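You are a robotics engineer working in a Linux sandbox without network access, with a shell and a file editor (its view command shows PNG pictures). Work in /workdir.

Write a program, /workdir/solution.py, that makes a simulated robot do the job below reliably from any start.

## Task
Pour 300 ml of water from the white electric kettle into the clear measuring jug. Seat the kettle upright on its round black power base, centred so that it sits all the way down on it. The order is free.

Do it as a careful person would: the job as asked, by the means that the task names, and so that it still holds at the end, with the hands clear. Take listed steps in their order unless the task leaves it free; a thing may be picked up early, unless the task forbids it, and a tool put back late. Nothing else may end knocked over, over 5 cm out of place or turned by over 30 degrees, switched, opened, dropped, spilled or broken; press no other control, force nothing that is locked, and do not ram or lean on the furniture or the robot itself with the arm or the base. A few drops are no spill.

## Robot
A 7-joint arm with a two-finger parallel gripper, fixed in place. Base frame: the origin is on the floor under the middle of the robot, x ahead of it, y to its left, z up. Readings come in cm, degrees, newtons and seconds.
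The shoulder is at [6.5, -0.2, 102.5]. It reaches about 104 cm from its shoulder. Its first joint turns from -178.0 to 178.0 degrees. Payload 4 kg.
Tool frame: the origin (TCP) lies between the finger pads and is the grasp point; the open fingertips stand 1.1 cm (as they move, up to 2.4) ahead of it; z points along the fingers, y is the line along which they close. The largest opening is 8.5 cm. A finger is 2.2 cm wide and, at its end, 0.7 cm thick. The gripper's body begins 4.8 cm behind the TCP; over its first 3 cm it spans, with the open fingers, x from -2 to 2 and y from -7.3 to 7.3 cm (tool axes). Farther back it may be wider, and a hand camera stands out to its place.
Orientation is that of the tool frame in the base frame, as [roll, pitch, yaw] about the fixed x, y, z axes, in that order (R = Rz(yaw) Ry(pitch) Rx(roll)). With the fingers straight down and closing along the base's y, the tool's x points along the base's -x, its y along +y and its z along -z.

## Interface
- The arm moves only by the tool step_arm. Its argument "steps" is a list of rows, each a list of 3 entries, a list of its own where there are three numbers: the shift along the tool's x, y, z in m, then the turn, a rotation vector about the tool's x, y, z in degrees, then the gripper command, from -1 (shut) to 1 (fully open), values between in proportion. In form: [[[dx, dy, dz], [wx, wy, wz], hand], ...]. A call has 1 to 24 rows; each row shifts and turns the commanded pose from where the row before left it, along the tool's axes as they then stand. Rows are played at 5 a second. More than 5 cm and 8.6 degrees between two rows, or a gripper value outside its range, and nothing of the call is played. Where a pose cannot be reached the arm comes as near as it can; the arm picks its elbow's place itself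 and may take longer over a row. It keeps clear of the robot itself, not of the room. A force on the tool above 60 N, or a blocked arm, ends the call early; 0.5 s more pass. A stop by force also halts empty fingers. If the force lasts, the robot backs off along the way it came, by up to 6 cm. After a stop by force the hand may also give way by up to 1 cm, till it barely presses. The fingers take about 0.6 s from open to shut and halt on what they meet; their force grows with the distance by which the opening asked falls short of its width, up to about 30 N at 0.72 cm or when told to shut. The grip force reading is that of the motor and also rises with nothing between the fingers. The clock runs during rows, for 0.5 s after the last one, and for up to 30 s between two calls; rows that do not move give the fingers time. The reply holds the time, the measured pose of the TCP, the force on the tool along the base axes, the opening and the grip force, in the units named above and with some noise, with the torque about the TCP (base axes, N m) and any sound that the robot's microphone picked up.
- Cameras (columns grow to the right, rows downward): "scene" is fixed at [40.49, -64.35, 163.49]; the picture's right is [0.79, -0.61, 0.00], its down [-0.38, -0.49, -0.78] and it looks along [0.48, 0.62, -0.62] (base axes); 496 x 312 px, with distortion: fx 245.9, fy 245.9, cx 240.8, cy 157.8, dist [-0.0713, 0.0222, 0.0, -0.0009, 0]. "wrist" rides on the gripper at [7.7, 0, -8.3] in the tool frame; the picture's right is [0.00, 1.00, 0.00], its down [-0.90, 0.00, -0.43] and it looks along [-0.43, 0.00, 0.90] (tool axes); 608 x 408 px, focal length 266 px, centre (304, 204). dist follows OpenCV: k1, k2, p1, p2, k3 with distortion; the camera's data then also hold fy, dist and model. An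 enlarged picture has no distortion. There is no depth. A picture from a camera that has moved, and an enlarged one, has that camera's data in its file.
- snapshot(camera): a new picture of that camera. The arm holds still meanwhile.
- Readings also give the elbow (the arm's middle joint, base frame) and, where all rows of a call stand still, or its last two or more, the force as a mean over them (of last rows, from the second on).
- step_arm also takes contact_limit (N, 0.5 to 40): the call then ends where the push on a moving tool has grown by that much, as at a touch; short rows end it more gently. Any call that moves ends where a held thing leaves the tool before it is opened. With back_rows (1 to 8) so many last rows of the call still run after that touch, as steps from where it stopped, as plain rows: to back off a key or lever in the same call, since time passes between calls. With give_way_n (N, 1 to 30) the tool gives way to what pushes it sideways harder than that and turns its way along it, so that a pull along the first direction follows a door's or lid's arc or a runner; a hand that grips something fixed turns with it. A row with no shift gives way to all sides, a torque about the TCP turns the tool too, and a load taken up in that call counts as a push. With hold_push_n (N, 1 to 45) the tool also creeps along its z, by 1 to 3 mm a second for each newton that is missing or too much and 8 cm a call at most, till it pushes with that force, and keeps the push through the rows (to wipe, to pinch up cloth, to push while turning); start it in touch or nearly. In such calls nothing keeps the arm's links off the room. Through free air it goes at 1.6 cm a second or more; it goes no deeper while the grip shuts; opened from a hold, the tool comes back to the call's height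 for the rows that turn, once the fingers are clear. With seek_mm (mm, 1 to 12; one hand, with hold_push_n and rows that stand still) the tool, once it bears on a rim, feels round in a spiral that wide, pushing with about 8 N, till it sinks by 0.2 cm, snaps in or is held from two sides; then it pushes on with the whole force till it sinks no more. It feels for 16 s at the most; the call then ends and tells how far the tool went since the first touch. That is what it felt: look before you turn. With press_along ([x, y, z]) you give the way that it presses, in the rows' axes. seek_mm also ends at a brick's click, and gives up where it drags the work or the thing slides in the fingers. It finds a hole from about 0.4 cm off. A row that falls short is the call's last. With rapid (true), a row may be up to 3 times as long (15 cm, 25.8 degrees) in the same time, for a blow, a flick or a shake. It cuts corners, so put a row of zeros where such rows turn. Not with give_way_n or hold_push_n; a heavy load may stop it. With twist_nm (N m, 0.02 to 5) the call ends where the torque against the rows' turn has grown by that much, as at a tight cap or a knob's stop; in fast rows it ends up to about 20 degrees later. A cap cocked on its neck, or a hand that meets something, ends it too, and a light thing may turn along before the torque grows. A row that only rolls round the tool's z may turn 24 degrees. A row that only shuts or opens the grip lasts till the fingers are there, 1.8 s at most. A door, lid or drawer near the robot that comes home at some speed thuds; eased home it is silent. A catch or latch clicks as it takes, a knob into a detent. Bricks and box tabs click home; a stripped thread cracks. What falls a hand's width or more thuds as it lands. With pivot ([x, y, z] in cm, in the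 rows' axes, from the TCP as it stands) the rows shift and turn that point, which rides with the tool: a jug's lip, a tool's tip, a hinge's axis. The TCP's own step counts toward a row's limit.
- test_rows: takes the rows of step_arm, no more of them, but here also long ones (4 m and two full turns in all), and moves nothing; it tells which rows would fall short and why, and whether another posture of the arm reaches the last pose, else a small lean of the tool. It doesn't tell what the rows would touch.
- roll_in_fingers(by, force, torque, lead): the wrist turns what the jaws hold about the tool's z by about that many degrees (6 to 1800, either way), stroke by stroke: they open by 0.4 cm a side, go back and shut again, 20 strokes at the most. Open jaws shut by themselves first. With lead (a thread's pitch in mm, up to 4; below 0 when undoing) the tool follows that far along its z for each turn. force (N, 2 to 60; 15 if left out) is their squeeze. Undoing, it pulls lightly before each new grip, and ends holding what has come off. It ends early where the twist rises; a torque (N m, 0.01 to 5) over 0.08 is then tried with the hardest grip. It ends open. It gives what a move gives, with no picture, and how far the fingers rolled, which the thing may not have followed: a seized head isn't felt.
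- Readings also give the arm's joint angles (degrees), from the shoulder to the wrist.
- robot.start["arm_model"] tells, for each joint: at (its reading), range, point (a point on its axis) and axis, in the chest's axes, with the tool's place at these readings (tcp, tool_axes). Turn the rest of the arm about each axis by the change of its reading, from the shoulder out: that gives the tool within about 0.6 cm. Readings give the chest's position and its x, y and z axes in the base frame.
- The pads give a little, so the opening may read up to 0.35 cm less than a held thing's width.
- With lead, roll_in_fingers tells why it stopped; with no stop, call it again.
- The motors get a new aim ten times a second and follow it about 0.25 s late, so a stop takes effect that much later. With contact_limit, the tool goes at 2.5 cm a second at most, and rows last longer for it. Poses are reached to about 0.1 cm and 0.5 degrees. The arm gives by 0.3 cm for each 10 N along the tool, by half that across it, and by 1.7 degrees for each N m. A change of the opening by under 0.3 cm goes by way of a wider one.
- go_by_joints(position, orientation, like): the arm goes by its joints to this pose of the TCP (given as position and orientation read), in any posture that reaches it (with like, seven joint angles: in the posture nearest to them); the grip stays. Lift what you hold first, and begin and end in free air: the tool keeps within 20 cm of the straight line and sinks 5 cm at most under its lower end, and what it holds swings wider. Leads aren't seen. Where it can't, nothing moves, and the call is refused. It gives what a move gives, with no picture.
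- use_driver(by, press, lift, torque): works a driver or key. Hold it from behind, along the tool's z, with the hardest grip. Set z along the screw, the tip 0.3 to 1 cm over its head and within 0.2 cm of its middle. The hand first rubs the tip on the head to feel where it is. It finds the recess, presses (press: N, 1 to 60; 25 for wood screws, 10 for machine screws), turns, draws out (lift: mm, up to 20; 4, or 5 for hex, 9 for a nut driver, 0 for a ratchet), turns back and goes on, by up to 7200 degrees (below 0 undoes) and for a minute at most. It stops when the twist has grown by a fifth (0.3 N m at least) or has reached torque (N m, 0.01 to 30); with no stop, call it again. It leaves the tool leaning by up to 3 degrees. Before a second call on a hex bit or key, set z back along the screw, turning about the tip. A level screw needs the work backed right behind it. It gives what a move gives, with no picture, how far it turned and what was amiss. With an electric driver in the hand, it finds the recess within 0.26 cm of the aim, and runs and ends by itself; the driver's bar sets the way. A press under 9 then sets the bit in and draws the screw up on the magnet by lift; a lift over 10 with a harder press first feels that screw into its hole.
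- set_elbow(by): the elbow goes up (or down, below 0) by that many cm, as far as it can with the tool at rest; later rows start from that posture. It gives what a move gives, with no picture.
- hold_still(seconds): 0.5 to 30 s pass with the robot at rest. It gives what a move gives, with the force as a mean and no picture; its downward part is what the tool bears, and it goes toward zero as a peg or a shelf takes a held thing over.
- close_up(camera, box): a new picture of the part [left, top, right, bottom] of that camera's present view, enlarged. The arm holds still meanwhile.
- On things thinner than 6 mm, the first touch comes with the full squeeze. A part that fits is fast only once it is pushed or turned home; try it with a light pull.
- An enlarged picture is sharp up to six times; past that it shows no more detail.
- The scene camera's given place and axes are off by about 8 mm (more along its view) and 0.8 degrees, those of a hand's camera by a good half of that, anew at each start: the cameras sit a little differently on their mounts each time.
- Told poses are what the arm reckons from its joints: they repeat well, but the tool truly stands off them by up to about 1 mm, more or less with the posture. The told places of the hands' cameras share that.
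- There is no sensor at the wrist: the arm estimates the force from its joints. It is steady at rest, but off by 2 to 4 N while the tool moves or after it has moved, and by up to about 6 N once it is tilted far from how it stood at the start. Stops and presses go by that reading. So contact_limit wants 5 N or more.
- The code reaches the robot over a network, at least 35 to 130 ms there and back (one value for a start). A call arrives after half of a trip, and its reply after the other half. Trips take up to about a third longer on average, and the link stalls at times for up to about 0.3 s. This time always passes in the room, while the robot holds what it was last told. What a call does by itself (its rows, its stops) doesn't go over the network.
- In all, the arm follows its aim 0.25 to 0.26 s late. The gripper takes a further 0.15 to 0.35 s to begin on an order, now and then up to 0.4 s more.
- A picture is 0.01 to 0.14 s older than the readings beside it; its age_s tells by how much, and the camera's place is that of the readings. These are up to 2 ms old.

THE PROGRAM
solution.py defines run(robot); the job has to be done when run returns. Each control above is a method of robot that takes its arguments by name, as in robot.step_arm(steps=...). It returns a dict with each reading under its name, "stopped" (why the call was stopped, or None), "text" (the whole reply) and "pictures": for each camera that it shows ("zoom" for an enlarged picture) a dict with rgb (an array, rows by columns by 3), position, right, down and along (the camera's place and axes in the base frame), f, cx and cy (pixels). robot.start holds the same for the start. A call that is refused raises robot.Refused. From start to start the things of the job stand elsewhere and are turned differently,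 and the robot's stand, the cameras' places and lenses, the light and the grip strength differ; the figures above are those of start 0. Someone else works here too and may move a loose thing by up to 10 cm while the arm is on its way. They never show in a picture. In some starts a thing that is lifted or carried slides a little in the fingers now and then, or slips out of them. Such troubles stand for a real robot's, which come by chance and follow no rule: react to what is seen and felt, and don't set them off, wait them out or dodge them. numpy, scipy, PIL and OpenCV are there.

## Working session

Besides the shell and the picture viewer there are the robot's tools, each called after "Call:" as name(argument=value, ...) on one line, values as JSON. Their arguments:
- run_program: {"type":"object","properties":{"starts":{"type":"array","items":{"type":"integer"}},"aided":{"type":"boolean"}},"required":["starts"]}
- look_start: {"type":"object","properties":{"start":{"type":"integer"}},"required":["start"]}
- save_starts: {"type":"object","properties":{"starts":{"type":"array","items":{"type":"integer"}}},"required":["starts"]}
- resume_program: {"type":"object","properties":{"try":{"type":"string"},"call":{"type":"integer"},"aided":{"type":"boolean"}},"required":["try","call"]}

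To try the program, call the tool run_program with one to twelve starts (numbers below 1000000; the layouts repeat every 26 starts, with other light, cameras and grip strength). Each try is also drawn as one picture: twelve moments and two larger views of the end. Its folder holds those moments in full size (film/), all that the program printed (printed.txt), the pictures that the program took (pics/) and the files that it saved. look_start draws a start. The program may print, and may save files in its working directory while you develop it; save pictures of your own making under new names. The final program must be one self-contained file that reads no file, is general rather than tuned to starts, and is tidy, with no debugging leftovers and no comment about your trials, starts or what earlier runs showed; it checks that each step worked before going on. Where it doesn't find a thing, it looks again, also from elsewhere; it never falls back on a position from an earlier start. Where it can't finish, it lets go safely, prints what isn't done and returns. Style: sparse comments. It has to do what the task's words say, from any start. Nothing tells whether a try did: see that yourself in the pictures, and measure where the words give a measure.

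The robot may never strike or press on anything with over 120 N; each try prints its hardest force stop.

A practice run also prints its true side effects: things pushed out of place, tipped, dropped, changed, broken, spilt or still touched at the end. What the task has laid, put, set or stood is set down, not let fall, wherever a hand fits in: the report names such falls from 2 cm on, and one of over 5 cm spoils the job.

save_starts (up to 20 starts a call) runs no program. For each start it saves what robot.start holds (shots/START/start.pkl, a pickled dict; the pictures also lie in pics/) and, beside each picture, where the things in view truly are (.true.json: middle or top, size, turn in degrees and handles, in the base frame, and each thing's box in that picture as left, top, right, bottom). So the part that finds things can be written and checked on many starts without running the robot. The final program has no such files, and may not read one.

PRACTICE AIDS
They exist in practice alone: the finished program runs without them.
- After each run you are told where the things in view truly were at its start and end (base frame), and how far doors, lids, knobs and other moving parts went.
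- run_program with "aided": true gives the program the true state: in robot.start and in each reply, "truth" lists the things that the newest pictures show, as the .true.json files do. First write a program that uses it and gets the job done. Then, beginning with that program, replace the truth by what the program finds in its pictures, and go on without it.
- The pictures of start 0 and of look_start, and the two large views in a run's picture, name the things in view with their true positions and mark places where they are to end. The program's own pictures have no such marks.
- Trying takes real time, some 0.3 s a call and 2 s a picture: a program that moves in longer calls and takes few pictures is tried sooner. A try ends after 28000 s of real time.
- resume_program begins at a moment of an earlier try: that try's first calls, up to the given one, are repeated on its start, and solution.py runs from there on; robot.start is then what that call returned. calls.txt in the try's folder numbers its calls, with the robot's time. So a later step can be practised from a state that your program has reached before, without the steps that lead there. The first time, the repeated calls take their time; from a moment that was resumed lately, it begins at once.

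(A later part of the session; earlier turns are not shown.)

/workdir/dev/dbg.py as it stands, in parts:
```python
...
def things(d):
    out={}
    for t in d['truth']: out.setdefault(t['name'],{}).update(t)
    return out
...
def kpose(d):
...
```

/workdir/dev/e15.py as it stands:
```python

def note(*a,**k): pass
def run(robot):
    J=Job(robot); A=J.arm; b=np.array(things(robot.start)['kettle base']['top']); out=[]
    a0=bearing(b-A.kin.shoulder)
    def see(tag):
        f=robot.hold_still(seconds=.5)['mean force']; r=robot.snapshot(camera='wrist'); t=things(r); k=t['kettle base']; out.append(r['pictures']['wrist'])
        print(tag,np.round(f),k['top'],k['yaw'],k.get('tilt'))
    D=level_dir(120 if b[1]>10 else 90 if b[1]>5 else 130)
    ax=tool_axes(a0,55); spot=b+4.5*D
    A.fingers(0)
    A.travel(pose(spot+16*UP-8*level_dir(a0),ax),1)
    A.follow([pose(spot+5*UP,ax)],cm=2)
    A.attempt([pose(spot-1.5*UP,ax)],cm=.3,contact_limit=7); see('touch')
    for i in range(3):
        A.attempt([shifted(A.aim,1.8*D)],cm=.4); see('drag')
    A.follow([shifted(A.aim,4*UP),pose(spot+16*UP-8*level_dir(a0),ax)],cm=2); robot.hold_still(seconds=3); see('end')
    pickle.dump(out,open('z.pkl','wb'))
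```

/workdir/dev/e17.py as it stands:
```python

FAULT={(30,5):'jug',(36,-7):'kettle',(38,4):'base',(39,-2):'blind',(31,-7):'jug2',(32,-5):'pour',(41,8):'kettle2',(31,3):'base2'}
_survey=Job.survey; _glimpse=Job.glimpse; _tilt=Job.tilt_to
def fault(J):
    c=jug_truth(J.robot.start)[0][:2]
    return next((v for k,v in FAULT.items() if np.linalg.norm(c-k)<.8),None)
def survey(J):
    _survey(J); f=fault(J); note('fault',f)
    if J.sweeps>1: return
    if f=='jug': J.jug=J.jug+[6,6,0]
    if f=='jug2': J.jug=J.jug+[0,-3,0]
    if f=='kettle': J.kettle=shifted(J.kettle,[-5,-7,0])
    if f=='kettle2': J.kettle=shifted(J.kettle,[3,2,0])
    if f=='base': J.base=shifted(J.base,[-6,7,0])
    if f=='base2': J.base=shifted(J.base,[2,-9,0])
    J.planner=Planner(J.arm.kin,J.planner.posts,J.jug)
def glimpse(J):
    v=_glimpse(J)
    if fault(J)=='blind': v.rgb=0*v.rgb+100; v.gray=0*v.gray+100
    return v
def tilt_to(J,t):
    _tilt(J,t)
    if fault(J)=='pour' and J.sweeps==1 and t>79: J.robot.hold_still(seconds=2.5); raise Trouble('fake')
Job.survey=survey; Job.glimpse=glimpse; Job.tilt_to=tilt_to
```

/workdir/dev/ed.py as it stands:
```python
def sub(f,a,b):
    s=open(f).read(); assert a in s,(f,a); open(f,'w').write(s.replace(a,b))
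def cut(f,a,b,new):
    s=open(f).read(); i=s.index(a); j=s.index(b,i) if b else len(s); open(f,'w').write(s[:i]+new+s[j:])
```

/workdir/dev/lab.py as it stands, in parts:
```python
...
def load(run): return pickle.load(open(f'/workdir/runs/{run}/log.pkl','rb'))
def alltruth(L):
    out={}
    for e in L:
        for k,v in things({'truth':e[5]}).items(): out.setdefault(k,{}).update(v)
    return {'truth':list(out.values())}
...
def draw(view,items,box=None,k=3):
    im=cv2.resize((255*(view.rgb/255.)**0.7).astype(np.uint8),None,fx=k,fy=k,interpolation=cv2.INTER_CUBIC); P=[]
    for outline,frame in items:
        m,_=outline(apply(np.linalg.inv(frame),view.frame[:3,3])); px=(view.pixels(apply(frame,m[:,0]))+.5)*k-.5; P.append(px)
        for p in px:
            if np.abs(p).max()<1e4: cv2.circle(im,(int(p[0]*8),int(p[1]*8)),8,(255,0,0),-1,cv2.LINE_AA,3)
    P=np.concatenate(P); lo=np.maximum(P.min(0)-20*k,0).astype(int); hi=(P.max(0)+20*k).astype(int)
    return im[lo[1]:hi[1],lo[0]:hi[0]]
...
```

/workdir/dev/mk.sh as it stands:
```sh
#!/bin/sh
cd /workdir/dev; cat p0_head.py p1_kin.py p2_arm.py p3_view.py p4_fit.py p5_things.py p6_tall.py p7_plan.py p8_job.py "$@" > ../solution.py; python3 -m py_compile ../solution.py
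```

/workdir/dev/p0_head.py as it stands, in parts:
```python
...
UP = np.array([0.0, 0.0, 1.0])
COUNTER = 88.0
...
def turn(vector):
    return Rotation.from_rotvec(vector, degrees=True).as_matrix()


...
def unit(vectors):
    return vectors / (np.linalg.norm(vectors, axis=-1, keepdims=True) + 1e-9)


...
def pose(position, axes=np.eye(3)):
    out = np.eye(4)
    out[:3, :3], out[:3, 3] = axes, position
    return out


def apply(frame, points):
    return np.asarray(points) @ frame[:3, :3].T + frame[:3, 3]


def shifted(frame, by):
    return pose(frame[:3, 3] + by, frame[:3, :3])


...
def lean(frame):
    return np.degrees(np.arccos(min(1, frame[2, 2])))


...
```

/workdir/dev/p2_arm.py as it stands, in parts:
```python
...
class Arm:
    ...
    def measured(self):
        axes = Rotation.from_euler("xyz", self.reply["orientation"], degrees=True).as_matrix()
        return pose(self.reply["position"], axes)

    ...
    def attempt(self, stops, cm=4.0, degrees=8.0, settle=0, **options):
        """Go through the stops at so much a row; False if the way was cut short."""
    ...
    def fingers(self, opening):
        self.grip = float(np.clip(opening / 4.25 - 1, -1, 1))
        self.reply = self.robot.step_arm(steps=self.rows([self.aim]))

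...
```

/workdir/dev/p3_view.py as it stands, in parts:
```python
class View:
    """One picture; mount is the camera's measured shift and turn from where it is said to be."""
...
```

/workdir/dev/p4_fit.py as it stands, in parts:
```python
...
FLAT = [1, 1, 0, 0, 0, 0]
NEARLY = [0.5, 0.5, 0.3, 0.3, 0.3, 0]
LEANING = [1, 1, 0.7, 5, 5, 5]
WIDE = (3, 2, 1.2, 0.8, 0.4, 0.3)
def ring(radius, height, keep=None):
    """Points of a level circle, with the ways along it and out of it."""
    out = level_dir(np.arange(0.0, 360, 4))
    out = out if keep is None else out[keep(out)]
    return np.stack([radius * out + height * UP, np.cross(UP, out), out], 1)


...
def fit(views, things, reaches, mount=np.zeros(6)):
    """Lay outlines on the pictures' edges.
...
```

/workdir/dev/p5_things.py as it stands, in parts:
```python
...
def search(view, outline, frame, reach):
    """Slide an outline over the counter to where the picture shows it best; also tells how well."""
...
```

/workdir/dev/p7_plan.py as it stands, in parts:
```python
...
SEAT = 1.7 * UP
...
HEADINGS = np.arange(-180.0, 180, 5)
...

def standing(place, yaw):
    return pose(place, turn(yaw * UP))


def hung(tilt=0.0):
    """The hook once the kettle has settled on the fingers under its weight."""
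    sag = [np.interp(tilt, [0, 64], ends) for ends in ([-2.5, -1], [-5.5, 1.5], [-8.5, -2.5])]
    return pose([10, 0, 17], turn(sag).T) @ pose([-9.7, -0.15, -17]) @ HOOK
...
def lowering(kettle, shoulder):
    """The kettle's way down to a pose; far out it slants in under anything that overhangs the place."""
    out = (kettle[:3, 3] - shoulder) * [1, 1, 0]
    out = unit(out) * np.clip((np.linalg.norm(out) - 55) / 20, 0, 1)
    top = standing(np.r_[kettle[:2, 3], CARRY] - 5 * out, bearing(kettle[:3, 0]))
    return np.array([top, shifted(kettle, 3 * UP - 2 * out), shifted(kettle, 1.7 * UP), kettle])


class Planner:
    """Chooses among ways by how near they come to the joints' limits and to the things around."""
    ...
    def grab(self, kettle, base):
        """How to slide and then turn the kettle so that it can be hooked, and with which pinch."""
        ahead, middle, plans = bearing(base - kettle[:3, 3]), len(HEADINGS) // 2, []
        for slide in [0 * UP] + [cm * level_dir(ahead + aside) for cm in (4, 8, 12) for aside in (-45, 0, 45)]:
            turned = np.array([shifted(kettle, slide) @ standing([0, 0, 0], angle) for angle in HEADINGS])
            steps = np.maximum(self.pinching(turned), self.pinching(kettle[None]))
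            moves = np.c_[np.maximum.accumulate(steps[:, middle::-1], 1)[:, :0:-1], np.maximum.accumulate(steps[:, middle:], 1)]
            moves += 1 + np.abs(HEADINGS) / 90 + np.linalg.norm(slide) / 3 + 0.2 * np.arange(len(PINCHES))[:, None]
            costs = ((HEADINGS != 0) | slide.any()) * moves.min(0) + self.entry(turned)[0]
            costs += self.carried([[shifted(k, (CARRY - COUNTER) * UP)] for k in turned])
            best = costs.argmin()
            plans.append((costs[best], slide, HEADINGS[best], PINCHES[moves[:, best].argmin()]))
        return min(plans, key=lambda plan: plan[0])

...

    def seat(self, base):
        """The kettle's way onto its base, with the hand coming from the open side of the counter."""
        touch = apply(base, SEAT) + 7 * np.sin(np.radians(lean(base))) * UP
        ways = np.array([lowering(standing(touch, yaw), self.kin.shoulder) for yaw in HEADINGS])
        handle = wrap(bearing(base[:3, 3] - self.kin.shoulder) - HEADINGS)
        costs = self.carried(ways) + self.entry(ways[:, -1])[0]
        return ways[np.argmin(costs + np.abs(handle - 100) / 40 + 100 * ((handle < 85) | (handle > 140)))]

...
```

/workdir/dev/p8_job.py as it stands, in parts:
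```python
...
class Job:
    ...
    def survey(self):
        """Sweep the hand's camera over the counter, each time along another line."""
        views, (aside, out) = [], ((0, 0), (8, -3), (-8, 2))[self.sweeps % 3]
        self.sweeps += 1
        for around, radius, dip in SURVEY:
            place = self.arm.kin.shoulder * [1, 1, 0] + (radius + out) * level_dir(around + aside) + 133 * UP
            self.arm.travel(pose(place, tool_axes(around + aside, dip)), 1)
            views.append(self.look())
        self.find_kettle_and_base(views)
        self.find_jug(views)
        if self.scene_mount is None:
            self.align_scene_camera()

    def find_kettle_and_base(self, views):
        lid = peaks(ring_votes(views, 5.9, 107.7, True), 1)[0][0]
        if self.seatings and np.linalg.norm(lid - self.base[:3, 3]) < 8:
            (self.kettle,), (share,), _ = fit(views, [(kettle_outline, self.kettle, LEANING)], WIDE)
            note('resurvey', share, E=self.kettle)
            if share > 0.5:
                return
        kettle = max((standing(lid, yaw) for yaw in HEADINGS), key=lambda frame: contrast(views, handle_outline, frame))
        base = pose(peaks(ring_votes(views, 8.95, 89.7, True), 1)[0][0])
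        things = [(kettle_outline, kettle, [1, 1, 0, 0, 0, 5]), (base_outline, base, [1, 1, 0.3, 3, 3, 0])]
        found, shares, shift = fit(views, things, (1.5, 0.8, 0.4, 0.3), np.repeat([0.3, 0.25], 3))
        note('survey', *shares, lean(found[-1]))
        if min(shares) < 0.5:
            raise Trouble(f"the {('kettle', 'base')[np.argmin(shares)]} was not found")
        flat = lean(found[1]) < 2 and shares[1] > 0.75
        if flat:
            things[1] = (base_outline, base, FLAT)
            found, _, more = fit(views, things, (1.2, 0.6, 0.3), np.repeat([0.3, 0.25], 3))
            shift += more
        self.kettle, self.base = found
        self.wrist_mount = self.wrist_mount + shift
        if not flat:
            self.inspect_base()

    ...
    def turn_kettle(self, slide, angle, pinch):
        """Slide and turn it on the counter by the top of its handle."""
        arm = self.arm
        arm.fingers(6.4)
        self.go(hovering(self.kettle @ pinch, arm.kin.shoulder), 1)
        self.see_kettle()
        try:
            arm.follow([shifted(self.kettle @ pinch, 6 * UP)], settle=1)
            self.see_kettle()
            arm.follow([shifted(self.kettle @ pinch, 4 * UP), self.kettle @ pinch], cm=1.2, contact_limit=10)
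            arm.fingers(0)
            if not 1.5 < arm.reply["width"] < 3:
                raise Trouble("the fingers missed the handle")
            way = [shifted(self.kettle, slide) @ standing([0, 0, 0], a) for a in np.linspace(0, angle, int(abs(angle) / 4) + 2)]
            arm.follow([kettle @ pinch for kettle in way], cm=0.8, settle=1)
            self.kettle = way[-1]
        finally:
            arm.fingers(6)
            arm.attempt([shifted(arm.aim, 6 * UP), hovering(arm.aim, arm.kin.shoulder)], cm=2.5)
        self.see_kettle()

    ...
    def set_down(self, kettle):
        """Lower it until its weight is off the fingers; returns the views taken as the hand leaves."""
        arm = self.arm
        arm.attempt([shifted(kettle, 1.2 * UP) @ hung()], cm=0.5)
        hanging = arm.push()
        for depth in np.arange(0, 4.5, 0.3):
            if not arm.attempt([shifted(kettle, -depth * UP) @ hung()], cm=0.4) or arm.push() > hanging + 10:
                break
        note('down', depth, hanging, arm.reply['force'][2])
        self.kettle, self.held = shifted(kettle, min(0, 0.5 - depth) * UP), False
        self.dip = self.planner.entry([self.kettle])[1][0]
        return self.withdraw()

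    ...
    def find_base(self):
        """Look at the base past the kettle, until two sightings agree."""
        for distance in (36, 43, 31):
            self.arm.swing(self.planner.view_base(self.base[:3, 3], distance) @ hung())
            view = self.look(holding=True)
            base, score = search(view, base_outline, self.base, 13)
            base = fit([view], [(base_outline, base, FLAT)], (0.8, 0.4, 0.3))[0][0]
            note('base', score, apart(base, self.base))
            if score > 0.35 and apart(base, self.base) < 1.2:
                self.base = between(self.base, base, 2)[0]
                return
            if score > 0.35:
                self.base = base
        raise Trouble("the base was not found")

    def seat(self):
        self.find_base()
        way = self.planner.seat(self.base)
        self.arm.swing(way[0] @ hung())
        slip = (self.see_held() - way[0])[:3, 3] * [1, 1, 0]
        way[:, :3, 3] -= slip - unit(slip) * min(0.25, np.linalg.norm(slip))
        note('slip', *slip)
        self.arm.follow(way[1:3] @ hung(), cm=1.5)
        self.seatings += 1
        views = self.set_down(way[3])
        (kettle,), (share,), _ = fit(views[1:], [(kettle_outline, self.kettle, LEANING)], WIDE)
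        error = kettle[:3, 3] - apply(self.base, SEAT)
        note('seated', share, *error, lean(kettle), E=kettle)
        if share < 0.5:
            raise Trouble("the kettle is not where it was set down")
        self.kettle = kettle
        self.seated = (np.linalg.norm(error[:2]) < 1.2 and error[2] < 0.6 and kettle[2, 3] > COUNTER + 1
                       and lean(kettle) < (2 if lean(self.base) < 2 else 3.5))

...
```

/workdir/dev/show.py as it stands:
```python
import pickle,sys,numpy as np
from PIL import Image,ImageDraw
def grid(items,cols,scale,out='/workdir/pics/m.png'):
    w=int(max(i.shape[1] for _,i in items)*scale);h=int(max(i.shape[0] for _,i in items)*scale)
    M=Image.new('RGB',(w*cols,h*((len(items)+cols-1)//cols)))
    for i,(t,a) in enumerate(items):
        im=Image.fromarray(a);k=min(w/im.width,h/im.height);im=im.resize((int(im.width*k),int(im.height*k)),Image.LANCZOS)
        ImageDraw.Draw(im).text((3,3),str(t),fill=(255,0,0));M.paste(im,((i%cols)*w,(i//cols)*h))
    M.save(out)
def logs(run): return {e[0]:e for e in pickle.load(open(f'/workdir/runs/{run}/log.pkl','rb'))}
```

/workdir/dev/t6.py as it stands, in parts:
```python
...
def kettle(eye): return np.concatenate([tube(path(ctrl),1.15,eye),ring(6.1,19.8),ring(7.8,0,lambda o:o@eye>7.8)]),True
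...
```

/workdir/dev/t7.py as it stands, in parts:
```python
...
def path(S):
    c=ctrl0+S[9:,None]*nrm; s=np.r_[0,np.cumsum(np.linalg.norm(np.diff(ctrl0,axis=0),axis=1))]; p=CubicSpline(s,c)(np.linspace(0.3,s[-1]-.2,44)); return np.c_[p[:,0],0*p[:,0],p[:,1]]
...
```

Call:
run_program(starts=[19,20,12], aided=true)

```text
start 19: the program ran to its end; ended at 32 s after 21 calls; force stops 0; side effects: none; picture: runs/038_start19/film.png
truly, at the start (base frame, cm): electric kettle middle [34.4, 22.3, 97.8], turned -90.0 degrees; measuring jug middle [31.8, -7.6, 95.2], turned 162.0 degrees; kettle base top [82.7, 0.8, 90.0], turned -114.0 degrees; dish cloth middle [40.9, -26.3, 89.4], its own corners [[38.8, -22.6, 88.1], [35.0, -28.3, 88.1], [48.1, -33.5, 88.1], [50.4, -14.9, 88.1]], 30% lying open; kitchen scale tare button middle [57.5, -18.6, 89.9], slid to -0.0 (shut 0.0, open 0.2); kettle lid middle [34.5, 25.1, 107.9], turned to -0.0 degrees (shut 0.0, open 82.0)
truly, at the end (base frame, cm): electric kettle middle [34.4, 22.3, 97.8], turned -90.0 degrees; measuring jug middle [31.8, -7.6, 95.2], turned 162.0 degrees; kettle base top [82.8, 0.7, 90.0], turned -115.0 degrees; kettle base middle [82.8, 0.7, 89.5], turned -115.0 degrees; kettle base plug middle [91.9, -7.0, 97.5], turned -90.0 degrees; kitchen scale middle [65.9, -12.8, 88.9], turned -88.0 degrees; kettle base cord middle [89.5, -4.4, 90.3]; lunch box middle [97.4, 0.0, 110.4], turned -93.0 degrees; lid middle [84.0, -19.0, 104.7], turned -90.0 degrees; lunch box lid middle [97.1, 0.0, 115.0], turned to -0.0 degrees (shut 0.0, open 105.0); glass storage jar middle [84.0, -19.0, 96.2], turned -90.0 degrees; tumbler middle [64.2, 30.5, 95.0], turned -90.0 degrees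; teacup middle [97.4, 21.0, 111.4], turned -60.0 degrees; kitchen scale tare button middle [57.5, -18.6, 89.9], slid to -0.0 (shut 0.0, open 0.2); teaspoon middle [51.0, 29.5, 88.7], turned -82.0 degrees; cereal bowl middle [97.4, -22.0, 111.7], turned -90.0 degrees
truly, parts that move: kitchen scale tare button slides from 0 (shut) to 2 (open) mm: -0 at the start, -0 to -0 on the way, -0 at the end; kettle lid turns from 0 (shut) to 82 (open) degrees: -0 at the start, -0 to -0 on the way, -0 at the end; lunch box lid turns from 0 (shut) to 105 (open) degrees: -0 at the start, -0 to -0 on the way, -0 at the end
touch [1. 1. 2.] [82.8, 0.7, 90.0] -115.0 3
drag [-1.  1.  1.] [82.8, 0.7, 90.0] -115.0 3
drag [-1. -0.  1.] [82.8, 0.7, 90.0] -115.0 3
drag [-0.  0.  1.] [82.8, 0.7, 90.0] -115.0 3
end [-1.  1.  2.] [82.8, 0.7, 90.0] -115.0 3

start 20: the program ran to its end; ended at 32 s after 21 calls; force stops 0; side effects: none; picture: runs/038_start20/film.png
truly, at the start (base frame, cm): electric kettle middle [37.0, 25.9, 97.8], turned 175.0 degrees; measuring jug middle [40.2, -3.9, 95.2], turned -174.0 degrees; kettle base top [87.1, 8.5, 90.6], turned 125.0 degrees; dish cloth middle [45.9, -16.3, 89.4], its own corners [[43.8, -12.6, 88.1], [40.0, -18.3, 88.1], [53.1, -23.5, 88.1], [55.4, -4.9, 88.1]], 30% lying open; kettle lid middle [39.8, 25.6, 107.9], turned to -0.0 degrees (shut 0.0, open 82.0); kitchen scale tare button middle [61.6, -9.0, 89.9], slid to -0.0 (shut 0.0, open 0.2)
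truly, at the end (base frame, cm): electric kettle middle [37.0, 25.9, 97.8], turned 175.0 degrees; measuring jug middle [40.2, -3.9, 95.2], turned -174.0 degrees; kettle base top [87.9, 9.2, 90.1], turned 126.0 degrees; kettle base middle [87.9, 9.2, 89.6], turned 126.0 degrees; kettle base cord middle [89.0, 4.9, 89.7]; kettle base plug middle [96.9, 3.0, 97.5], turned -90.0 degrees; lid middle [89.0, -9.0, 104.7], turned -90.0 degrees; lunch box middle [102.4, 10.0, 110.4], turned -93.0 degrees; lunch box lid middle [102.1, 10.0, 115.0], turned to -0.0 degrees (shut 0.0, open 105.0); kitchen scale middle [70.2, -3.4, 88.9], turned -89.0 degrees; glass storage jar middle [89.0, -9.0, 96.2], turned -90.0 degrees; teacup middle [102.4, 31.0, 111.4], turned -60.0 degrees; tumbler middle [69.2, 40.5, 95.0], turned -90.0 degrees; cereal bowl middle [102.4, -12.0, 111.7], turned -90.0 degrees; teapot lid middle [74.4, -22.5, 100.9], turned 0.0 degrees; teapot middle [74.0, -22.5, 93.9], turned 0.0 degrees
truly, parts that move: kettle lid turns from 0 (shut) to 82 (open) degrees: -0 at the start, -0 to -0 on the way, -0 at the end; kitchen scale tare button slides from 0 (shut) to 2 (open) mm: -0 at the start, -0 to -0 on the way, -0 at the end; lunch box lid turns from 0 (shut) to 105 (open) degrees: -0 at the start, -0 to -0 on the way, -0 at the end
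touch [-2. -1.  3.] [87.2, 8.5, 90.6] 126.0 7
drag [-3. -2.  0.] [87.2, 8.6, 90.6] 126.0 7
drag [-2. -2.  1.] [87.6, 9.0, 90.4] 127.0 6
drag [-2. -0.  1.] [87.7, 9.3, 90.1] 127.0 4
end [-2. -0.  2.] [87.9, 9.2, 90.1] 126.0 3

start 12: the program ran to its end; ended at 32 s after 21 calls; force stops 0; side effects: none; picture: runs/038_start12/film.png
truly, at the start (base frame, cm): electric kettle middle [41.2, 44.7, 97.8], turned 12.0 degrees; measuring jug middle [45.4, 1.5, 95.2], turned 72.0 degrees; kettle base top [90.2, 13.2, 91.0], turned -83.0 degrees; kettle lid middle [38.4, 44.1, 107.9], turned to -0.0 degrees (shut 0.0, open 82.0); kettle switch middle [45.6, 35.8, 90.2], turned to -0.0 degrees (shut 0.0, open 14.0)
truly, at the end (base frame, cm): electric kettle middle [41.2, 44.7, 97.8], turned 12.0 degrees; measuring jug middle [45.4, 1.5, 95.2], turned 72.0 degrees; kettle base top [89.9, 13.7, 90.9], turned -86.0 degrees; kettle base middle [89.9, 13.6, 90.4], turned -86.0 degrees; kitchen scale middle [76.1, -2.7, 88.9], turned -89.0 degrees; kettle base plug middle [101.9, 3.0, 97.5], turned -90.0 degrees; lunch box middle [107.4, 10.0, 110.4], turned -93.0 degrees; kettle base cord middle [100.5, 6.6, 89.9]; tumbler middle [74.2, 40.5, 95.0], turned -90.0 degrees; lid middle [94.0, -9.0, 104.7], turned -90.0 degrees; lunch box lid middle [107.1, 10.0, 115.0], turned to -0.0 degrees (shut 0.0, open 105.0); glass storage jar middle [94.0, -9.0, 96.2], turned -90.0 degrees; teacup middle [107.4, 31.0, 111.4], turned -60.0 degrees; kitchen scale tare button middle [67.6, -8.4, 89.9], slid to -0.0 (shut 0.0, open 0.2); teaspoon middle [61.0, 39.5, 88.7], turned -82.0 degrees; tumbler middle [74.2, 50.0, 95.0], turned -90.0 degrees
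truly, parts that move: kettle lid turns from 0 (shut) to 82 (open) degrees: -0 at the start, -0 to -0 on the way, -0 at the end; kettle switch turns from 0 (shut) to 14 (open) degrees: -0 at the start, -0 to -0 on the way, -0 at the end; lunch box lid turns from 0 (shut) to 105 (open) degrees: -0 at the start, -0 to -0 on the way, -0 at the end; kitchen scale tare button slides from 0 (shut) to 2 (open) mm: -0 at the start, -0 to -0 on the way, -0 at the end
touch [-1.  1.  1.] [90.2, 13.2, 90.9] -84.0 10
drag [-1. -1.  0.] [90.2, 13.2, 90.9] -84.0 10
drag [-1. -2. -0.] [90.1, 13.2, 90.9] -84.0 10
drag [-2. -1. -0.] [89.9, 13.7, 90.9] -86.0 9
end [-1.  0. -1.] [89.9, 13.7, 90.9] -86.0 9
```

```bash
cd /workdir/dev; python3 - <<'E'
exec(open('lab.py').read())
it=[]
for s in (19,20,12):
    z=pickle.load(open(f'../runs/038_start{s}/z.pkl','rb')); it+=[(f'{s} {i}',(255*(z[i]['rgb'][0:330,100:540]/255.)**.5).astype(np.uint8)) for i in (3,4)]
grid(it,6,.7)
E
```

```text
(no output)
```

View /workdir/pics/m.png

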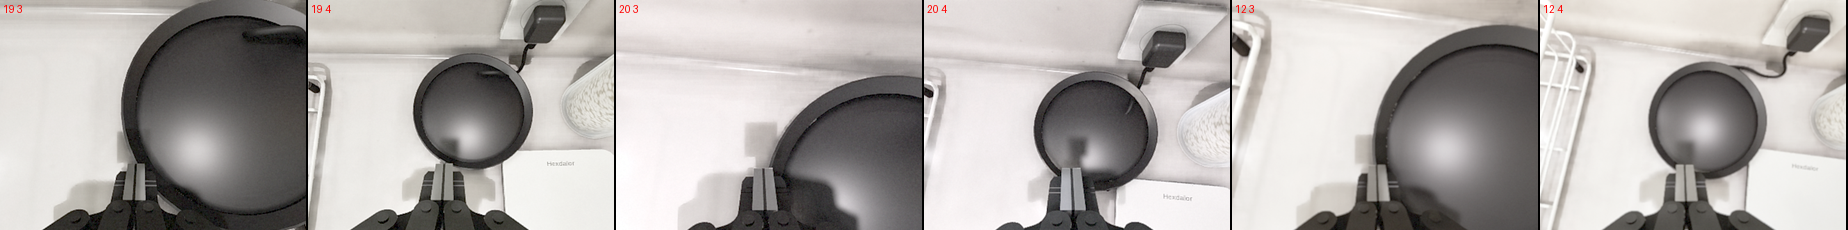

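```bash
cd /workdir/dev; python3 - <<'E'
from ed import *
sub('e15.py',"        A.attempt([shifted(A.aim,1.8*D)],cm=.4); see('drag')","        A.attempt([shifted(A.aim,1.9*D)],cm=.3,hold_push_n=9,press_along=(-UP@A.aim[:3,:3]).tolist()); A.aim=A.measured(); see('drag')")
sub('e15.py',"see('touch')","A.attempt([A.aim],settle=6,hold_push_n=9,press_along=(-UP@A.aim[:3,:3]).tolist()); A.aim=A.measured(); see('touch')")
sub('e15.py',"spot=b+4.5*D","spot=b+4*D")
sub('e15.py',"print(tag,np.round(f)","print(tag,np.round(A.aim[:3,3],1),np.round(f)")
E
./mk.sh dbg.py e15.py
```

```text
(no output)
```

Call:
run_program(starts=[19,20,12], aided=true)

```text
start 19: the program ran to its end; ended at 34 s after 22 calls; force stops 0; side effects: none; picture: runs/039_start19/film.png
truly, at the start (base frame, cm): electric kettle middle [34.4, 22.3, 97.8], turned -90.0 degrees; measuring jug middle [31.8, -7.6, 95.2], turned 162.0 degrees; kettle base top [82.7, 0.8, 90.0], turned -114.0 degrees; dish cloth middle [40.9, -26.3, 89.4], its own corners [[38.8, -22.6, 88.1], [35.0, -28.3, 88.1], [48.1, -33.5, 88.1], [50.4, -14.9, 88.1]], 30% lying open; kitchen scale tare button middle [57.5, -18.6, 89.9], slid to -0.0 (shut 0.0, open 0.2); kettle lid middle [34.5, 25.1, 107.9], turned to -0.0 degrees (shut 0.0, open 82.0)
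truly, at the end (base frame, cm): electric kettle middle [34.4, 22.3, 97.8], turned -90.0 degrees; measuring jug middle [31.8, -7.6, 95.2], turned 162.0 degrees; kettle base top [82.1, 1.5, 90.0], turned -120.0 degrees; kettle base middle [82.1, 1.5, 89.5], turned -120.0 degrees; kettle base plug middle [91.9, -7.0, 97.5], turned -90.0 degrees; kettle base cord middle [88.9, -4.7, 90.4]; kitchen scale middle [65.9, -12.8, 88.9], turned -88.0 degrees; lunch box middle [97.4, 0.0, 110.4], turned -93.0 degrees; lid middle [84.0, -19.0, 104.7], turned -90.0 degrees; lunch box lid middle [97.1, 0.0, 115.0], turned to -0.0 degrees (shut 0.0, open 105.0); glass storage jar middle [84.0, -19.0, 96.2], turned -90.0 degrees; tumbler middle [64.2, 30.5, 95.0], turned -90.0 degrees; teacup middle [97.4, 21.0, 111.4], turned -60.0 degrees; kitchen scale tare button middle [57.5, -18.6, 89.9], slid to -0.0 (shut 0.0, open 0.2); teaspoon middle [51.0, 29.5, 88.7], turned -82.0 degrees; cereal bowl middle [97.4, -22.0, 111.7], turned -90.0 degrees
truly, parts that move: kitchen scale tare button slides from 0 (shut) to 2 (open) mm: -0 at the start, -0 to -0 on the way, -0 at the end; kettle lid turns from 0 (shut) to 82 (open) degrees: -0 at the start, -0 to -0 on the way, -0 at the end; lunch box lid turns from 0 (shut) to 105 (open) degrees: -0 at the start, -0 to -0 on the way, -0 at the end
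touch [80.   3.9 92.4] [-1.  0.  9.] [82.7, 0.8, 90.0] -114.0 3
drag [79.1  5.  92.3] [ 2. -3.  9.] [81.9, 1.6, 90.0] -117.0 3
drag [77.9  6.3 92.3] [ 2. -4.  9.] [81.9, 1.6, 90.0] -117.0 3
drag [76.7  7.8 92.2] [ 3. -3.  9.] [81.3, 2.3, 90.0] -119.0 3
end [ 72.1   3.8 106. ] [-1.  1.  1.] [82.1, 1.5, 90.0] -120.0 3

start 20: the program ran to its end; ended at 35 s after 22 calls; force stops 0; side effects: none; picture: runs/039_start20/film.png
truly, at the start (base frame, cm): electric kettle middle [37.0, 25.9, 97.8], turned 175.0 degrees; measuring jug middle [40.2, -3.9, 95.2], turned -174.0 degrees; kettle base top [87.1, 8.5, 90.6], turned 125.0 degrees; dish cloth middle [45.9, -16.3, 89.4], its own corners [[43.8, -12.6, 88.1], [40.0, -18.3, 88.1], [53.1, -23.5, 88.1], [55.4, -4.9, 88.1]], 30% lying open; kettle lid middle [39.8, 25.6, 107.9], turned to -0.0 degrees (shut 0.0, open 82.0); kitchen scale tare button middle [61.6, -9.0, 89.9], slid to -0.0 (shut 0.0, open 0.2)
truly, at the end (base frame, cm): electric kettle middle [37.0, 25.9, 97.8], turned 175.0 degrees; measuring jug middle [40.2, -3.9, 95.2], turned -174.0 degrees; kettle base top [87.0, 11.6, 90.0], turned 125.0 degrees; kettle base middle [86.9, 11.6, 89.5], turned 125.0 degrees; kettle base cord middle [88.7, 6.0, 89.9]; kettle base plug middle [96.9, 3.0, 97.5], turned -90.0 degrees; lid middle [89.0, -9.0, 104.7], turned -90.0 degrees; lunch box middle [102.4, 10.0, 110.4], turned -93.0 degrees; kitchen scale middle [70.2, -3.4, 88.9], turned -89.0 degrees; lunch box lid middle [102.1, 10.0, 115.0], turned to -0.0 degrees (shut 0.0, open 105.0); glass storage jar middle [89.0, -9.0, 96.2], turned -90.0 degrees; teacup middle [102.4, 31.0, 111.4], turned -60.0 degrees; tumbler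 middle [69.2, 40.5, 95.0], turned -90.0 degrees; cereal bowl middle [102.4, -12.0, 111.7], turned -90.0 degrees; teapot lid middle [74.4, -22.5, 100.9], turned 0.0 degrees; teapot middle [74.0, -22.5, 93.9], turned 0.0 degrees
truly, parts that move: kettle lid turns from 0 (shut) to 82 (open) degrees: -0 at the start, -0 to -0 on the way, -0 at the end; kitchen scale tare button slides from 0 (shut) to 2 (open) mm: -0 at the start, -0 to -0 on the way, -0 at the end; lunch box lid turns from 0 (shut) to 105 (open) degrees: -0 at the start, -0 to -0 on the way, -0 at the end
touch [87.1 12.6 92.7] [-3. -1.  8.] [87.3, 8.5, 90.6] 127.0 7
drag [87.2 14.3 92.5] [-2. -1.  8.] [87.6, 10.3, 90.0] 129.0 3
drag [87.3 15.8 92.4] [-3. -3.  9.] [87.4, 11.7, 90.0] 126.0 3
drag [87.2 17.5 92.3] [-2. -6.  9.] [87.4, 12.7, 90.0] 124.0 3
end [ 79.1  11.7 106.6] [-3. -0.  0.] [87.0, 11.6, 90.0] 125.0 3

start 12: the program ran to its end; ended at 35 s after 22 calls; force stops 0; side effects: none; picture: runs/039_start12/film.png
truly, at the start (base frame, cm): electric kettle middle [41.2, 44.7, 97.8], turned 12.0 degrees; measuring jug middle [45.4, 1.5, 95.2], turned 72.0 degrees; kettle base top [90.2, 13.2, 91.0], turned -83.0 degrees; kettle lid middle [38.4, 44.1, 107.9], turned to -0.0 degrees (shut 0.0, open 82.0); kettle switch middle [45.6, 35.8, 90.2], turned to -0.0 degrees (shut 0.0, open 14.0)
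truly, at the end (base frame, cm): electric kettle middle [41.2, 44.7, 97.8], turned 12.0 degrees; measuring jug middle [45.4, 1.5, 95.2], turned 72.0 degrees; kettle base top [88.4, 15.8, 90.7], turned -96.0 degrees; kettle base middle [88.5, 15.8, 90.2], turned -96.0 degrees; kitchen scale middle [76.1, -2.7, 88.9], turned -89.0 degrees; kettle base plug middle [101.9, 3.0, 97.5], turned -90.0 degrees; kettle base cord middle [99.6, 6.9, 89.8]; lunch box middle [107.4, 10.0, 110.4], turned -93.0 degrees; tumbler middle [74.2, 40.5, 95.0], turned -90.0 degrees; lid middle [94.0, -9.0, 104.7], turned -90.0 degrees; lunch box lid middle [107.1, 10.0, 115.0], turned to -0.0 degrees (shut 0.0, open 105.0); glass storage jar middle [94.0, -9.0, 96.2], turned -90.0 degrees; teacup middle [107.4, 31.0, 111.4], turned -60.0 degrees; kitchen scale tare button middle [67.6, -8.4, 89.9], slid to -0.0 (shut 0.0, open 0.2); teaspoon middle [61.0, 39.5, 88.7], turned -82.0 degrees; tumbler middle [74.2, 50.0, 95.0], turned -90.0 degrees
truly, parts that move: kettle lid turns from 0 (shut) to 82 (open) degrees: -0 at the start, -0 to -0 on the way, -0 at the end; kettle switch turns from 0 (shut) to 14 (open) degrees: -0 at the start, -0 to -0 on the way, -0 at the end; lunch box lid turns from 0 (shut) to 105 (open) degrees: -0 at the start, -0 to -0 on the way, -0 at the end; kitchen scale tare button slides from 0 (shut) to 2 (open) mm: -0 at the start, -0 to -0 on the way, -0 at the end
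touch [88.2 16.6 92.9] [-2.  0.  9.] [90.2, 13.1, 90.8] -85.0 9
drag [87.6 17.7 92.8] [ 2. -4.  8.] [89.4, 14.1, 90.7] -87.0 8
drag [86.6 19.2 92.6] [ 3. -5.  8.] [88.6, 15.4, 90.4] -90.0 6
drag [85.7 21.  92.5] [ 1. -5. 10.] [87.8, 16.7, 90.3] -93.0 5
end [ 80.3  15.4 107. ] [-2.  1. -0.] [88.4, 15.8, 90.7] -96.0 8
```

```bash
cd /workdir/dev; python3 - <<'E'
exec(open('lab.py').read())
it=[]
for s in (19,20,12):
    z=pickle.load(open(f'../runs/039_start{s}/z.pkl','rb')); it+=[(f'{s} {i}',(255*(z[i]['rgb'][0:330,130:570]/255.)**.5).astype(np.uint8)) for i in (3,4)]
grid(it,6,.7)
E
```

```text
(no output)
```

View /workdir/pics/m.png

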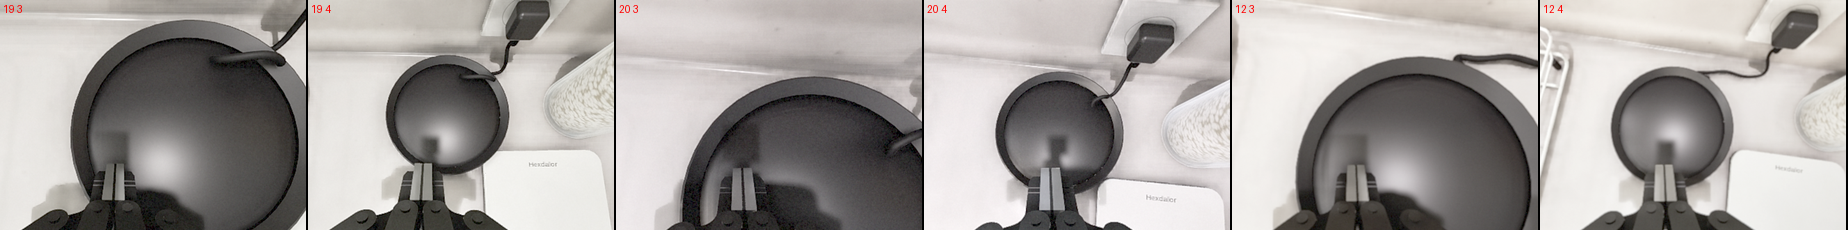

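```bash
cd /workdir/dev; cat > t54.py <<'E'
exec(open('lab.py').read()); import sys,os
def foot_outline(eye):
    return np.concatenate([ring(8.98, 2.1, lambda out: np.abs(out @ unit(eye[:3]*[1,1,0])-0.1) < 0.2), ring(8.98, 0.1, lambda out: out @ eye > 10)]), True
it=[]
for d in sorted(sum((glob.glob(f'../runs/{r}*') for r in sys.argv[1:]),[])):
    if not os.path.exists(d+'/job.pkl'): continue
    L=load(d.split('/')[-1]); J=pickle.load(open(d+'/job.pkl','rb')); o=[]
    for i,e in enumerate(L):
        if e[0].startswith('withdraw/set_down/seat') and (i+1==len(L) or not L[i+1][0].startswith('withdraw')):
            E=L[i-3:i+1]; tr=alltruth(E); K=kpose(tr); b=things(tr).get('kettle base')
            if K is None or not b or 'top' not in b: continue
            V=[View(x[1],True,J['wrist_mount']) for x in E]; B0=K@pose([0,0,-1.7]); B0=pose(np.r_[K[:2,3],J['base'][2,3]],J['base'][:3,:3])
            (B,),(sh,),_=fit(V,[(foot_outline,B0,[1,1,.3,2,2,0] if lean(B0)>1 else FLAT)],(2,1.2,.8,.4,.3))
            o.append('%.2f err %s true off %s'%(sh,np.round(apply(B,SEAT)-b['top'],1),np.round(K[:3,3]-b['top'],1)))
            if d.endswith('036_start20') and len(it)<3: it+=[(k,draw(V[k],[(foot_outline,B)],k=1)) for k in (1,2,3)]
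    print(d[8:],*o,sep=' | ')
grid(it,3,1)
E
python3 t54.py 035_start1 035_start2 036_start12 036_start20 036_start9 036_start5
```

```text
035_start1 | 0.76 err [0.1 0.  0. ] true off [-0.3  0.4 -0.1]
035_start10 | 0.40 err [0.1 0.1 0. ] true off [ 0.4  0.7 -0. ] | 0.41 err [0.1 0.1 0. ] true off [ 0.1  0.6 -0.1]
035_start11 | 0.51 err [-0.6 -0.7  0. ] true off [-0.4 -0.1 -0.1]
035_start12 | 0.46 err [-0.2 -0.2  0. ] true off [-0.3  0.1 -0.1]
035_start2 | 0.39 err [-0.9 -0.3  0. ] true off [-0.3  0.2 -0.1]
035_start20 | 0.38 err [ 0.3 -0.5  0.1] true off [ 0.  -0.5  0.4]
035_start23 | 0.48 err [-0.3 -0.   0. ] true off [ 0.2  0.2 -0.1]
036_start12 | 0.26 err [-0.5 -0.7  0.5] true off [ 0.2  0.2 -0. ] | 0.33 err [-0.3 -0.4  1. ] true off [-0.4  0.2 -0.1] | 0.17 err [-0.4 -0.6  1.4] true off [-0.4  0.1 -0.1]
036_start20 | 0.32 err [-0.3 -0.4 -0.5] true off [ 0.1 -0.9  0.3] | 0.37 err [-0.4 -0.3 -1.3] true off [ 0.5 -0.3  0.3] | 0.36 err [-1.7 -0.   0.8] true off [-2.5 -0.1  0.6]
036_start5 | 0.54 err [-0.  -0.2  0. ] true off [-0.1 -0.1 -0.1]
036_start9 | 0.42 err [-0.2 -0.2  0. ] true off [-0.1  0.1 -0.1]
```

```bash
cd /workdir/dev; cat > t55.py <<'E'
exec(open('lab.py').read()); import sys,os
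it=[]
for d in sys.argv[1:]:
    L=load(d); J=pickle.load(open('../runs/'+d+'/job.pkl','rb')); B0=None
    for i,e in enumerate(L):
        if 'find_base' in e[0]:
            b=things({'truth':e[5]}).get('kettle base'); V=View(e[1],True,J['wrist_mount'],True); o=[]
            if not b: continue
            if B0 is None: B0=J['base']
            for sp in (FLAT,[1,1,.3,3,3,0],[1,1,.7,5,5,0]):
                B,sc=search(V,base_outline,B0,13); (B,),(sh,),_=fit([V],[(base_outline,B,sp)],(1.2,.8,.4,.3))
                o.append('%.2f %s %.1f'%(sh,np.round(apply(B,SEAT)-b['top'],1),lean(B)))
            print(d,i,b.get('tilt'),*o,sep=' | '); it.append((i,draw(V,[(base_outline,B)],k=2)))
grid(it[:8],8,.8)
E
python3 t55.py 036_start12 036_start20 031_start19 035_start10
```

```text
036_start12 | 33 | None | 0.79 [-0.4 -0.2  0.2] 9.9 | 0.83 [-0.  -0.1  0. ] 10.0 | 0.84 [-0.  -0.1 -0. ] 10.0
036_start12 | 43 | None | 0.41 [-0.5 -0.2  0.5] 9.9 | 0.80 [ 0.1 -0.1  0. ] 8.2 | 0.79 [ 0.1 -0.1  0. ] 8.2
036_start12 | 53 | None | 0.55 [-0.3 -0.1  0.7] 9.9 | 0.79 [ 0.  -0.2  0.1] 6.5 | 0.78 [ 0.1 -0.2  0. ] 6.6
036_start20 | 33 | None | 0.58 [-0.2 -0.   0.1] 6.4 | 0.74 [-1.8 -0.1  0.5] 3.1 | 0.74 [-1.8 -0.1  0.5] 3.1
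036_start20 | 43 | None | 0.37 [-1.5  0.3  0.2] 6.4 | 0.73 [-0.8 -0.1  0.1] 4.7 | 0.72 [-0.8 -0.1  0. ] 4.6
036_start20 | 44 | None | 0.51 [-0.   0.   0.1] 6.4 | 0.69 [-0.6  0.  -0.1] 5.7 | 0.73 [-0.5  0.  -0.1] 5.7
036_start20 | 54 | None | 0.48 [-2.3 -0.4  0.7] 6.4 | 0.77 [-0.6 -0.1  0.1] 2.8 | 0.77 [-0.6 -0.1  0.1] 2.8
036_start20 | 55 | None | 0.46 [-0.7  0.2  0.5] 6.4 | 0.74 [-0.4 -0.2  0. ] 3.1 | 0.74 [-0.3 -0.2  0. ] 3.1
031_start19 | 28 | None | 0.75 [-0.  -0.1 -0.1] 3.3 | 0.79 [-0.6 -0.   0.3] 1.8 | 0.78 [-0.6 -0.   0.3] 1.8
031_start19 | 40 | None | 0.67 [ 0.1 -0.1 -0. ] 3.3 | 0.79 [-0.5 -0.1  0.3] 2.5 | 0.79 [-0.6 -0.1  0.4] 2.3
031_start19 | 52 | None | 0.75 [ 0.2 -0.  -0.1] 3.3 | 0.78 [-0.  -0.   0.1] 2.9 | 0.79 [-0.  -0.   0.1] 3.0
031_start19 | 53 | None | 0.74 [ 0.2 -0.  -0. ] 3.3 | 0.80 [-0.1 -0.   0.1] 2.7 | 0.80 [-0.1 -0.   0.1] 2.7
031_start19 | 65 | None | 0.70 [ 0.2 -0.  -0. ] 3.3 | 0.76 [-0.1 -0.   0.1] 2.8 | 0.76 [-0.1 -0.   0.1] 2.7
031_start19 | 77 | None | 0.70 [ 0.3 -0.  -0. ] 3.3 | 0.75 [-0.1 -0.1  0.2] 2.6 | 0.75 [-0.1 -0.1  0.2] 2.6
035_start10 | 27 | None | 0.59 [0.4 0.4 0. ] 0.0 | 0.92 [-0.2  0.4  0.5] 0.5 | 0.92 [-0.2  0.4  0.5] 0.5
035_start10 | 39 | None | 0.64 [0.4 0.5 0. ] 0.0 | 0.93 [-0.2  0.4  0.5] 0.5 | 0.93 [-0.2  0.4  0.5] 0.5
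035_start10 | 40 | None | 0.70 [0.5 0.5 0. ] 0.0 | 0.95 [-0.2  0.4  0.5] 0.6 | 0.95 [-0.2  0.4  0.5] 0.6
```

```bash
cd /workdir/dev; python3 - <<'E'
from ed import *
f='p7_plan.py'
cut(f,"    def seat(self, base):","        handle = wrap",'''    def seat(self, base, upright):
        """The kettle's way onto its base, with the hand coming from the open side of the counter.

        On a base that lies aslant it comes down square to it, or else upright so as to press it flat.
        """
        seat = base @ pose(SEAT)
        if upright:
            seat = pose(seat[:3, 3] + 7 * np.sin(np.radians(lean(base))) * UP)
        ways = np.array([lowering(seat @ spin(yaw), self.kin.shoulder) for yaw in HEADINGS])
''')
sub(f,"def standing(place, yaw):\n    return pose(place, turn(yaw * UP))\n","def standing(place, yaw):\n    return pose(place, turn(yaw * UP))\n\n\ndef spin(yaw):\n    return standing(0 * UP, yaw)\n")
sub(f,"standing([0, 0, 0], angle)","spin(angle)")
f='p8_job.py'
sub(f,"standing([0, 0, 0], a)","spin(a)")
sub(f,"self.planner.seat(self.base)","self.planner.seat(self.base, upright=self.seatings > 0)")
sub(f,"np.arange(0, 4.5, 0.3)","np.arange(0, kettle[2, 3] - COUNTER + 2.5, 0.3)")
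sub(f,"(2 if lean(self.base) < 2 else 3.5))","np.clip(lean(self.base) + 0.5, 2, 6))")
sub(f,"""        for distance in (36, 43, 31):
""","""        freedom = TILTING if self.seatings and lean(self.base) > 1 else FLAT
        for distance in (36, 43, 31):
""")
sub(f,"[(base_outline, base, FLAT)], (0.8, 0.4, 0.3))[0][0]","[(base_outline, base, freedom)], (1.2, 0.8, 0.4, 0.3))[0][0]")
sub(f,"[1, 1, 0.3, 3, 3, 0])]","TILTING)]")
sub(f,"        self.sweeps += 1\n","        self.sweeps += 1\n        self.arm.fingers(8.5)\n")
sub('p4_fit.py',"LEANING =","TILTING = [1, 1, 0.3, 3, 3, 0]\nLEANING =")
sub('e17.py',"    J.planner=Planner(J.arm.kin,J.planner.posts,J.jug)\n","")
sub('e17.py',",(39,-2):'blind'",",(31,6):'blind'")
sub('e17.py',"(38,4):'base',","")
sub('e17.py',"(31,-7):'jug2',(32,-5):'pour',(41,8):'kettle2',(31,3):'base2'","(45,15):'kettle2'")
E
./mk.sh dbg.py e13.py e17.py
```

```text
(no output)
```

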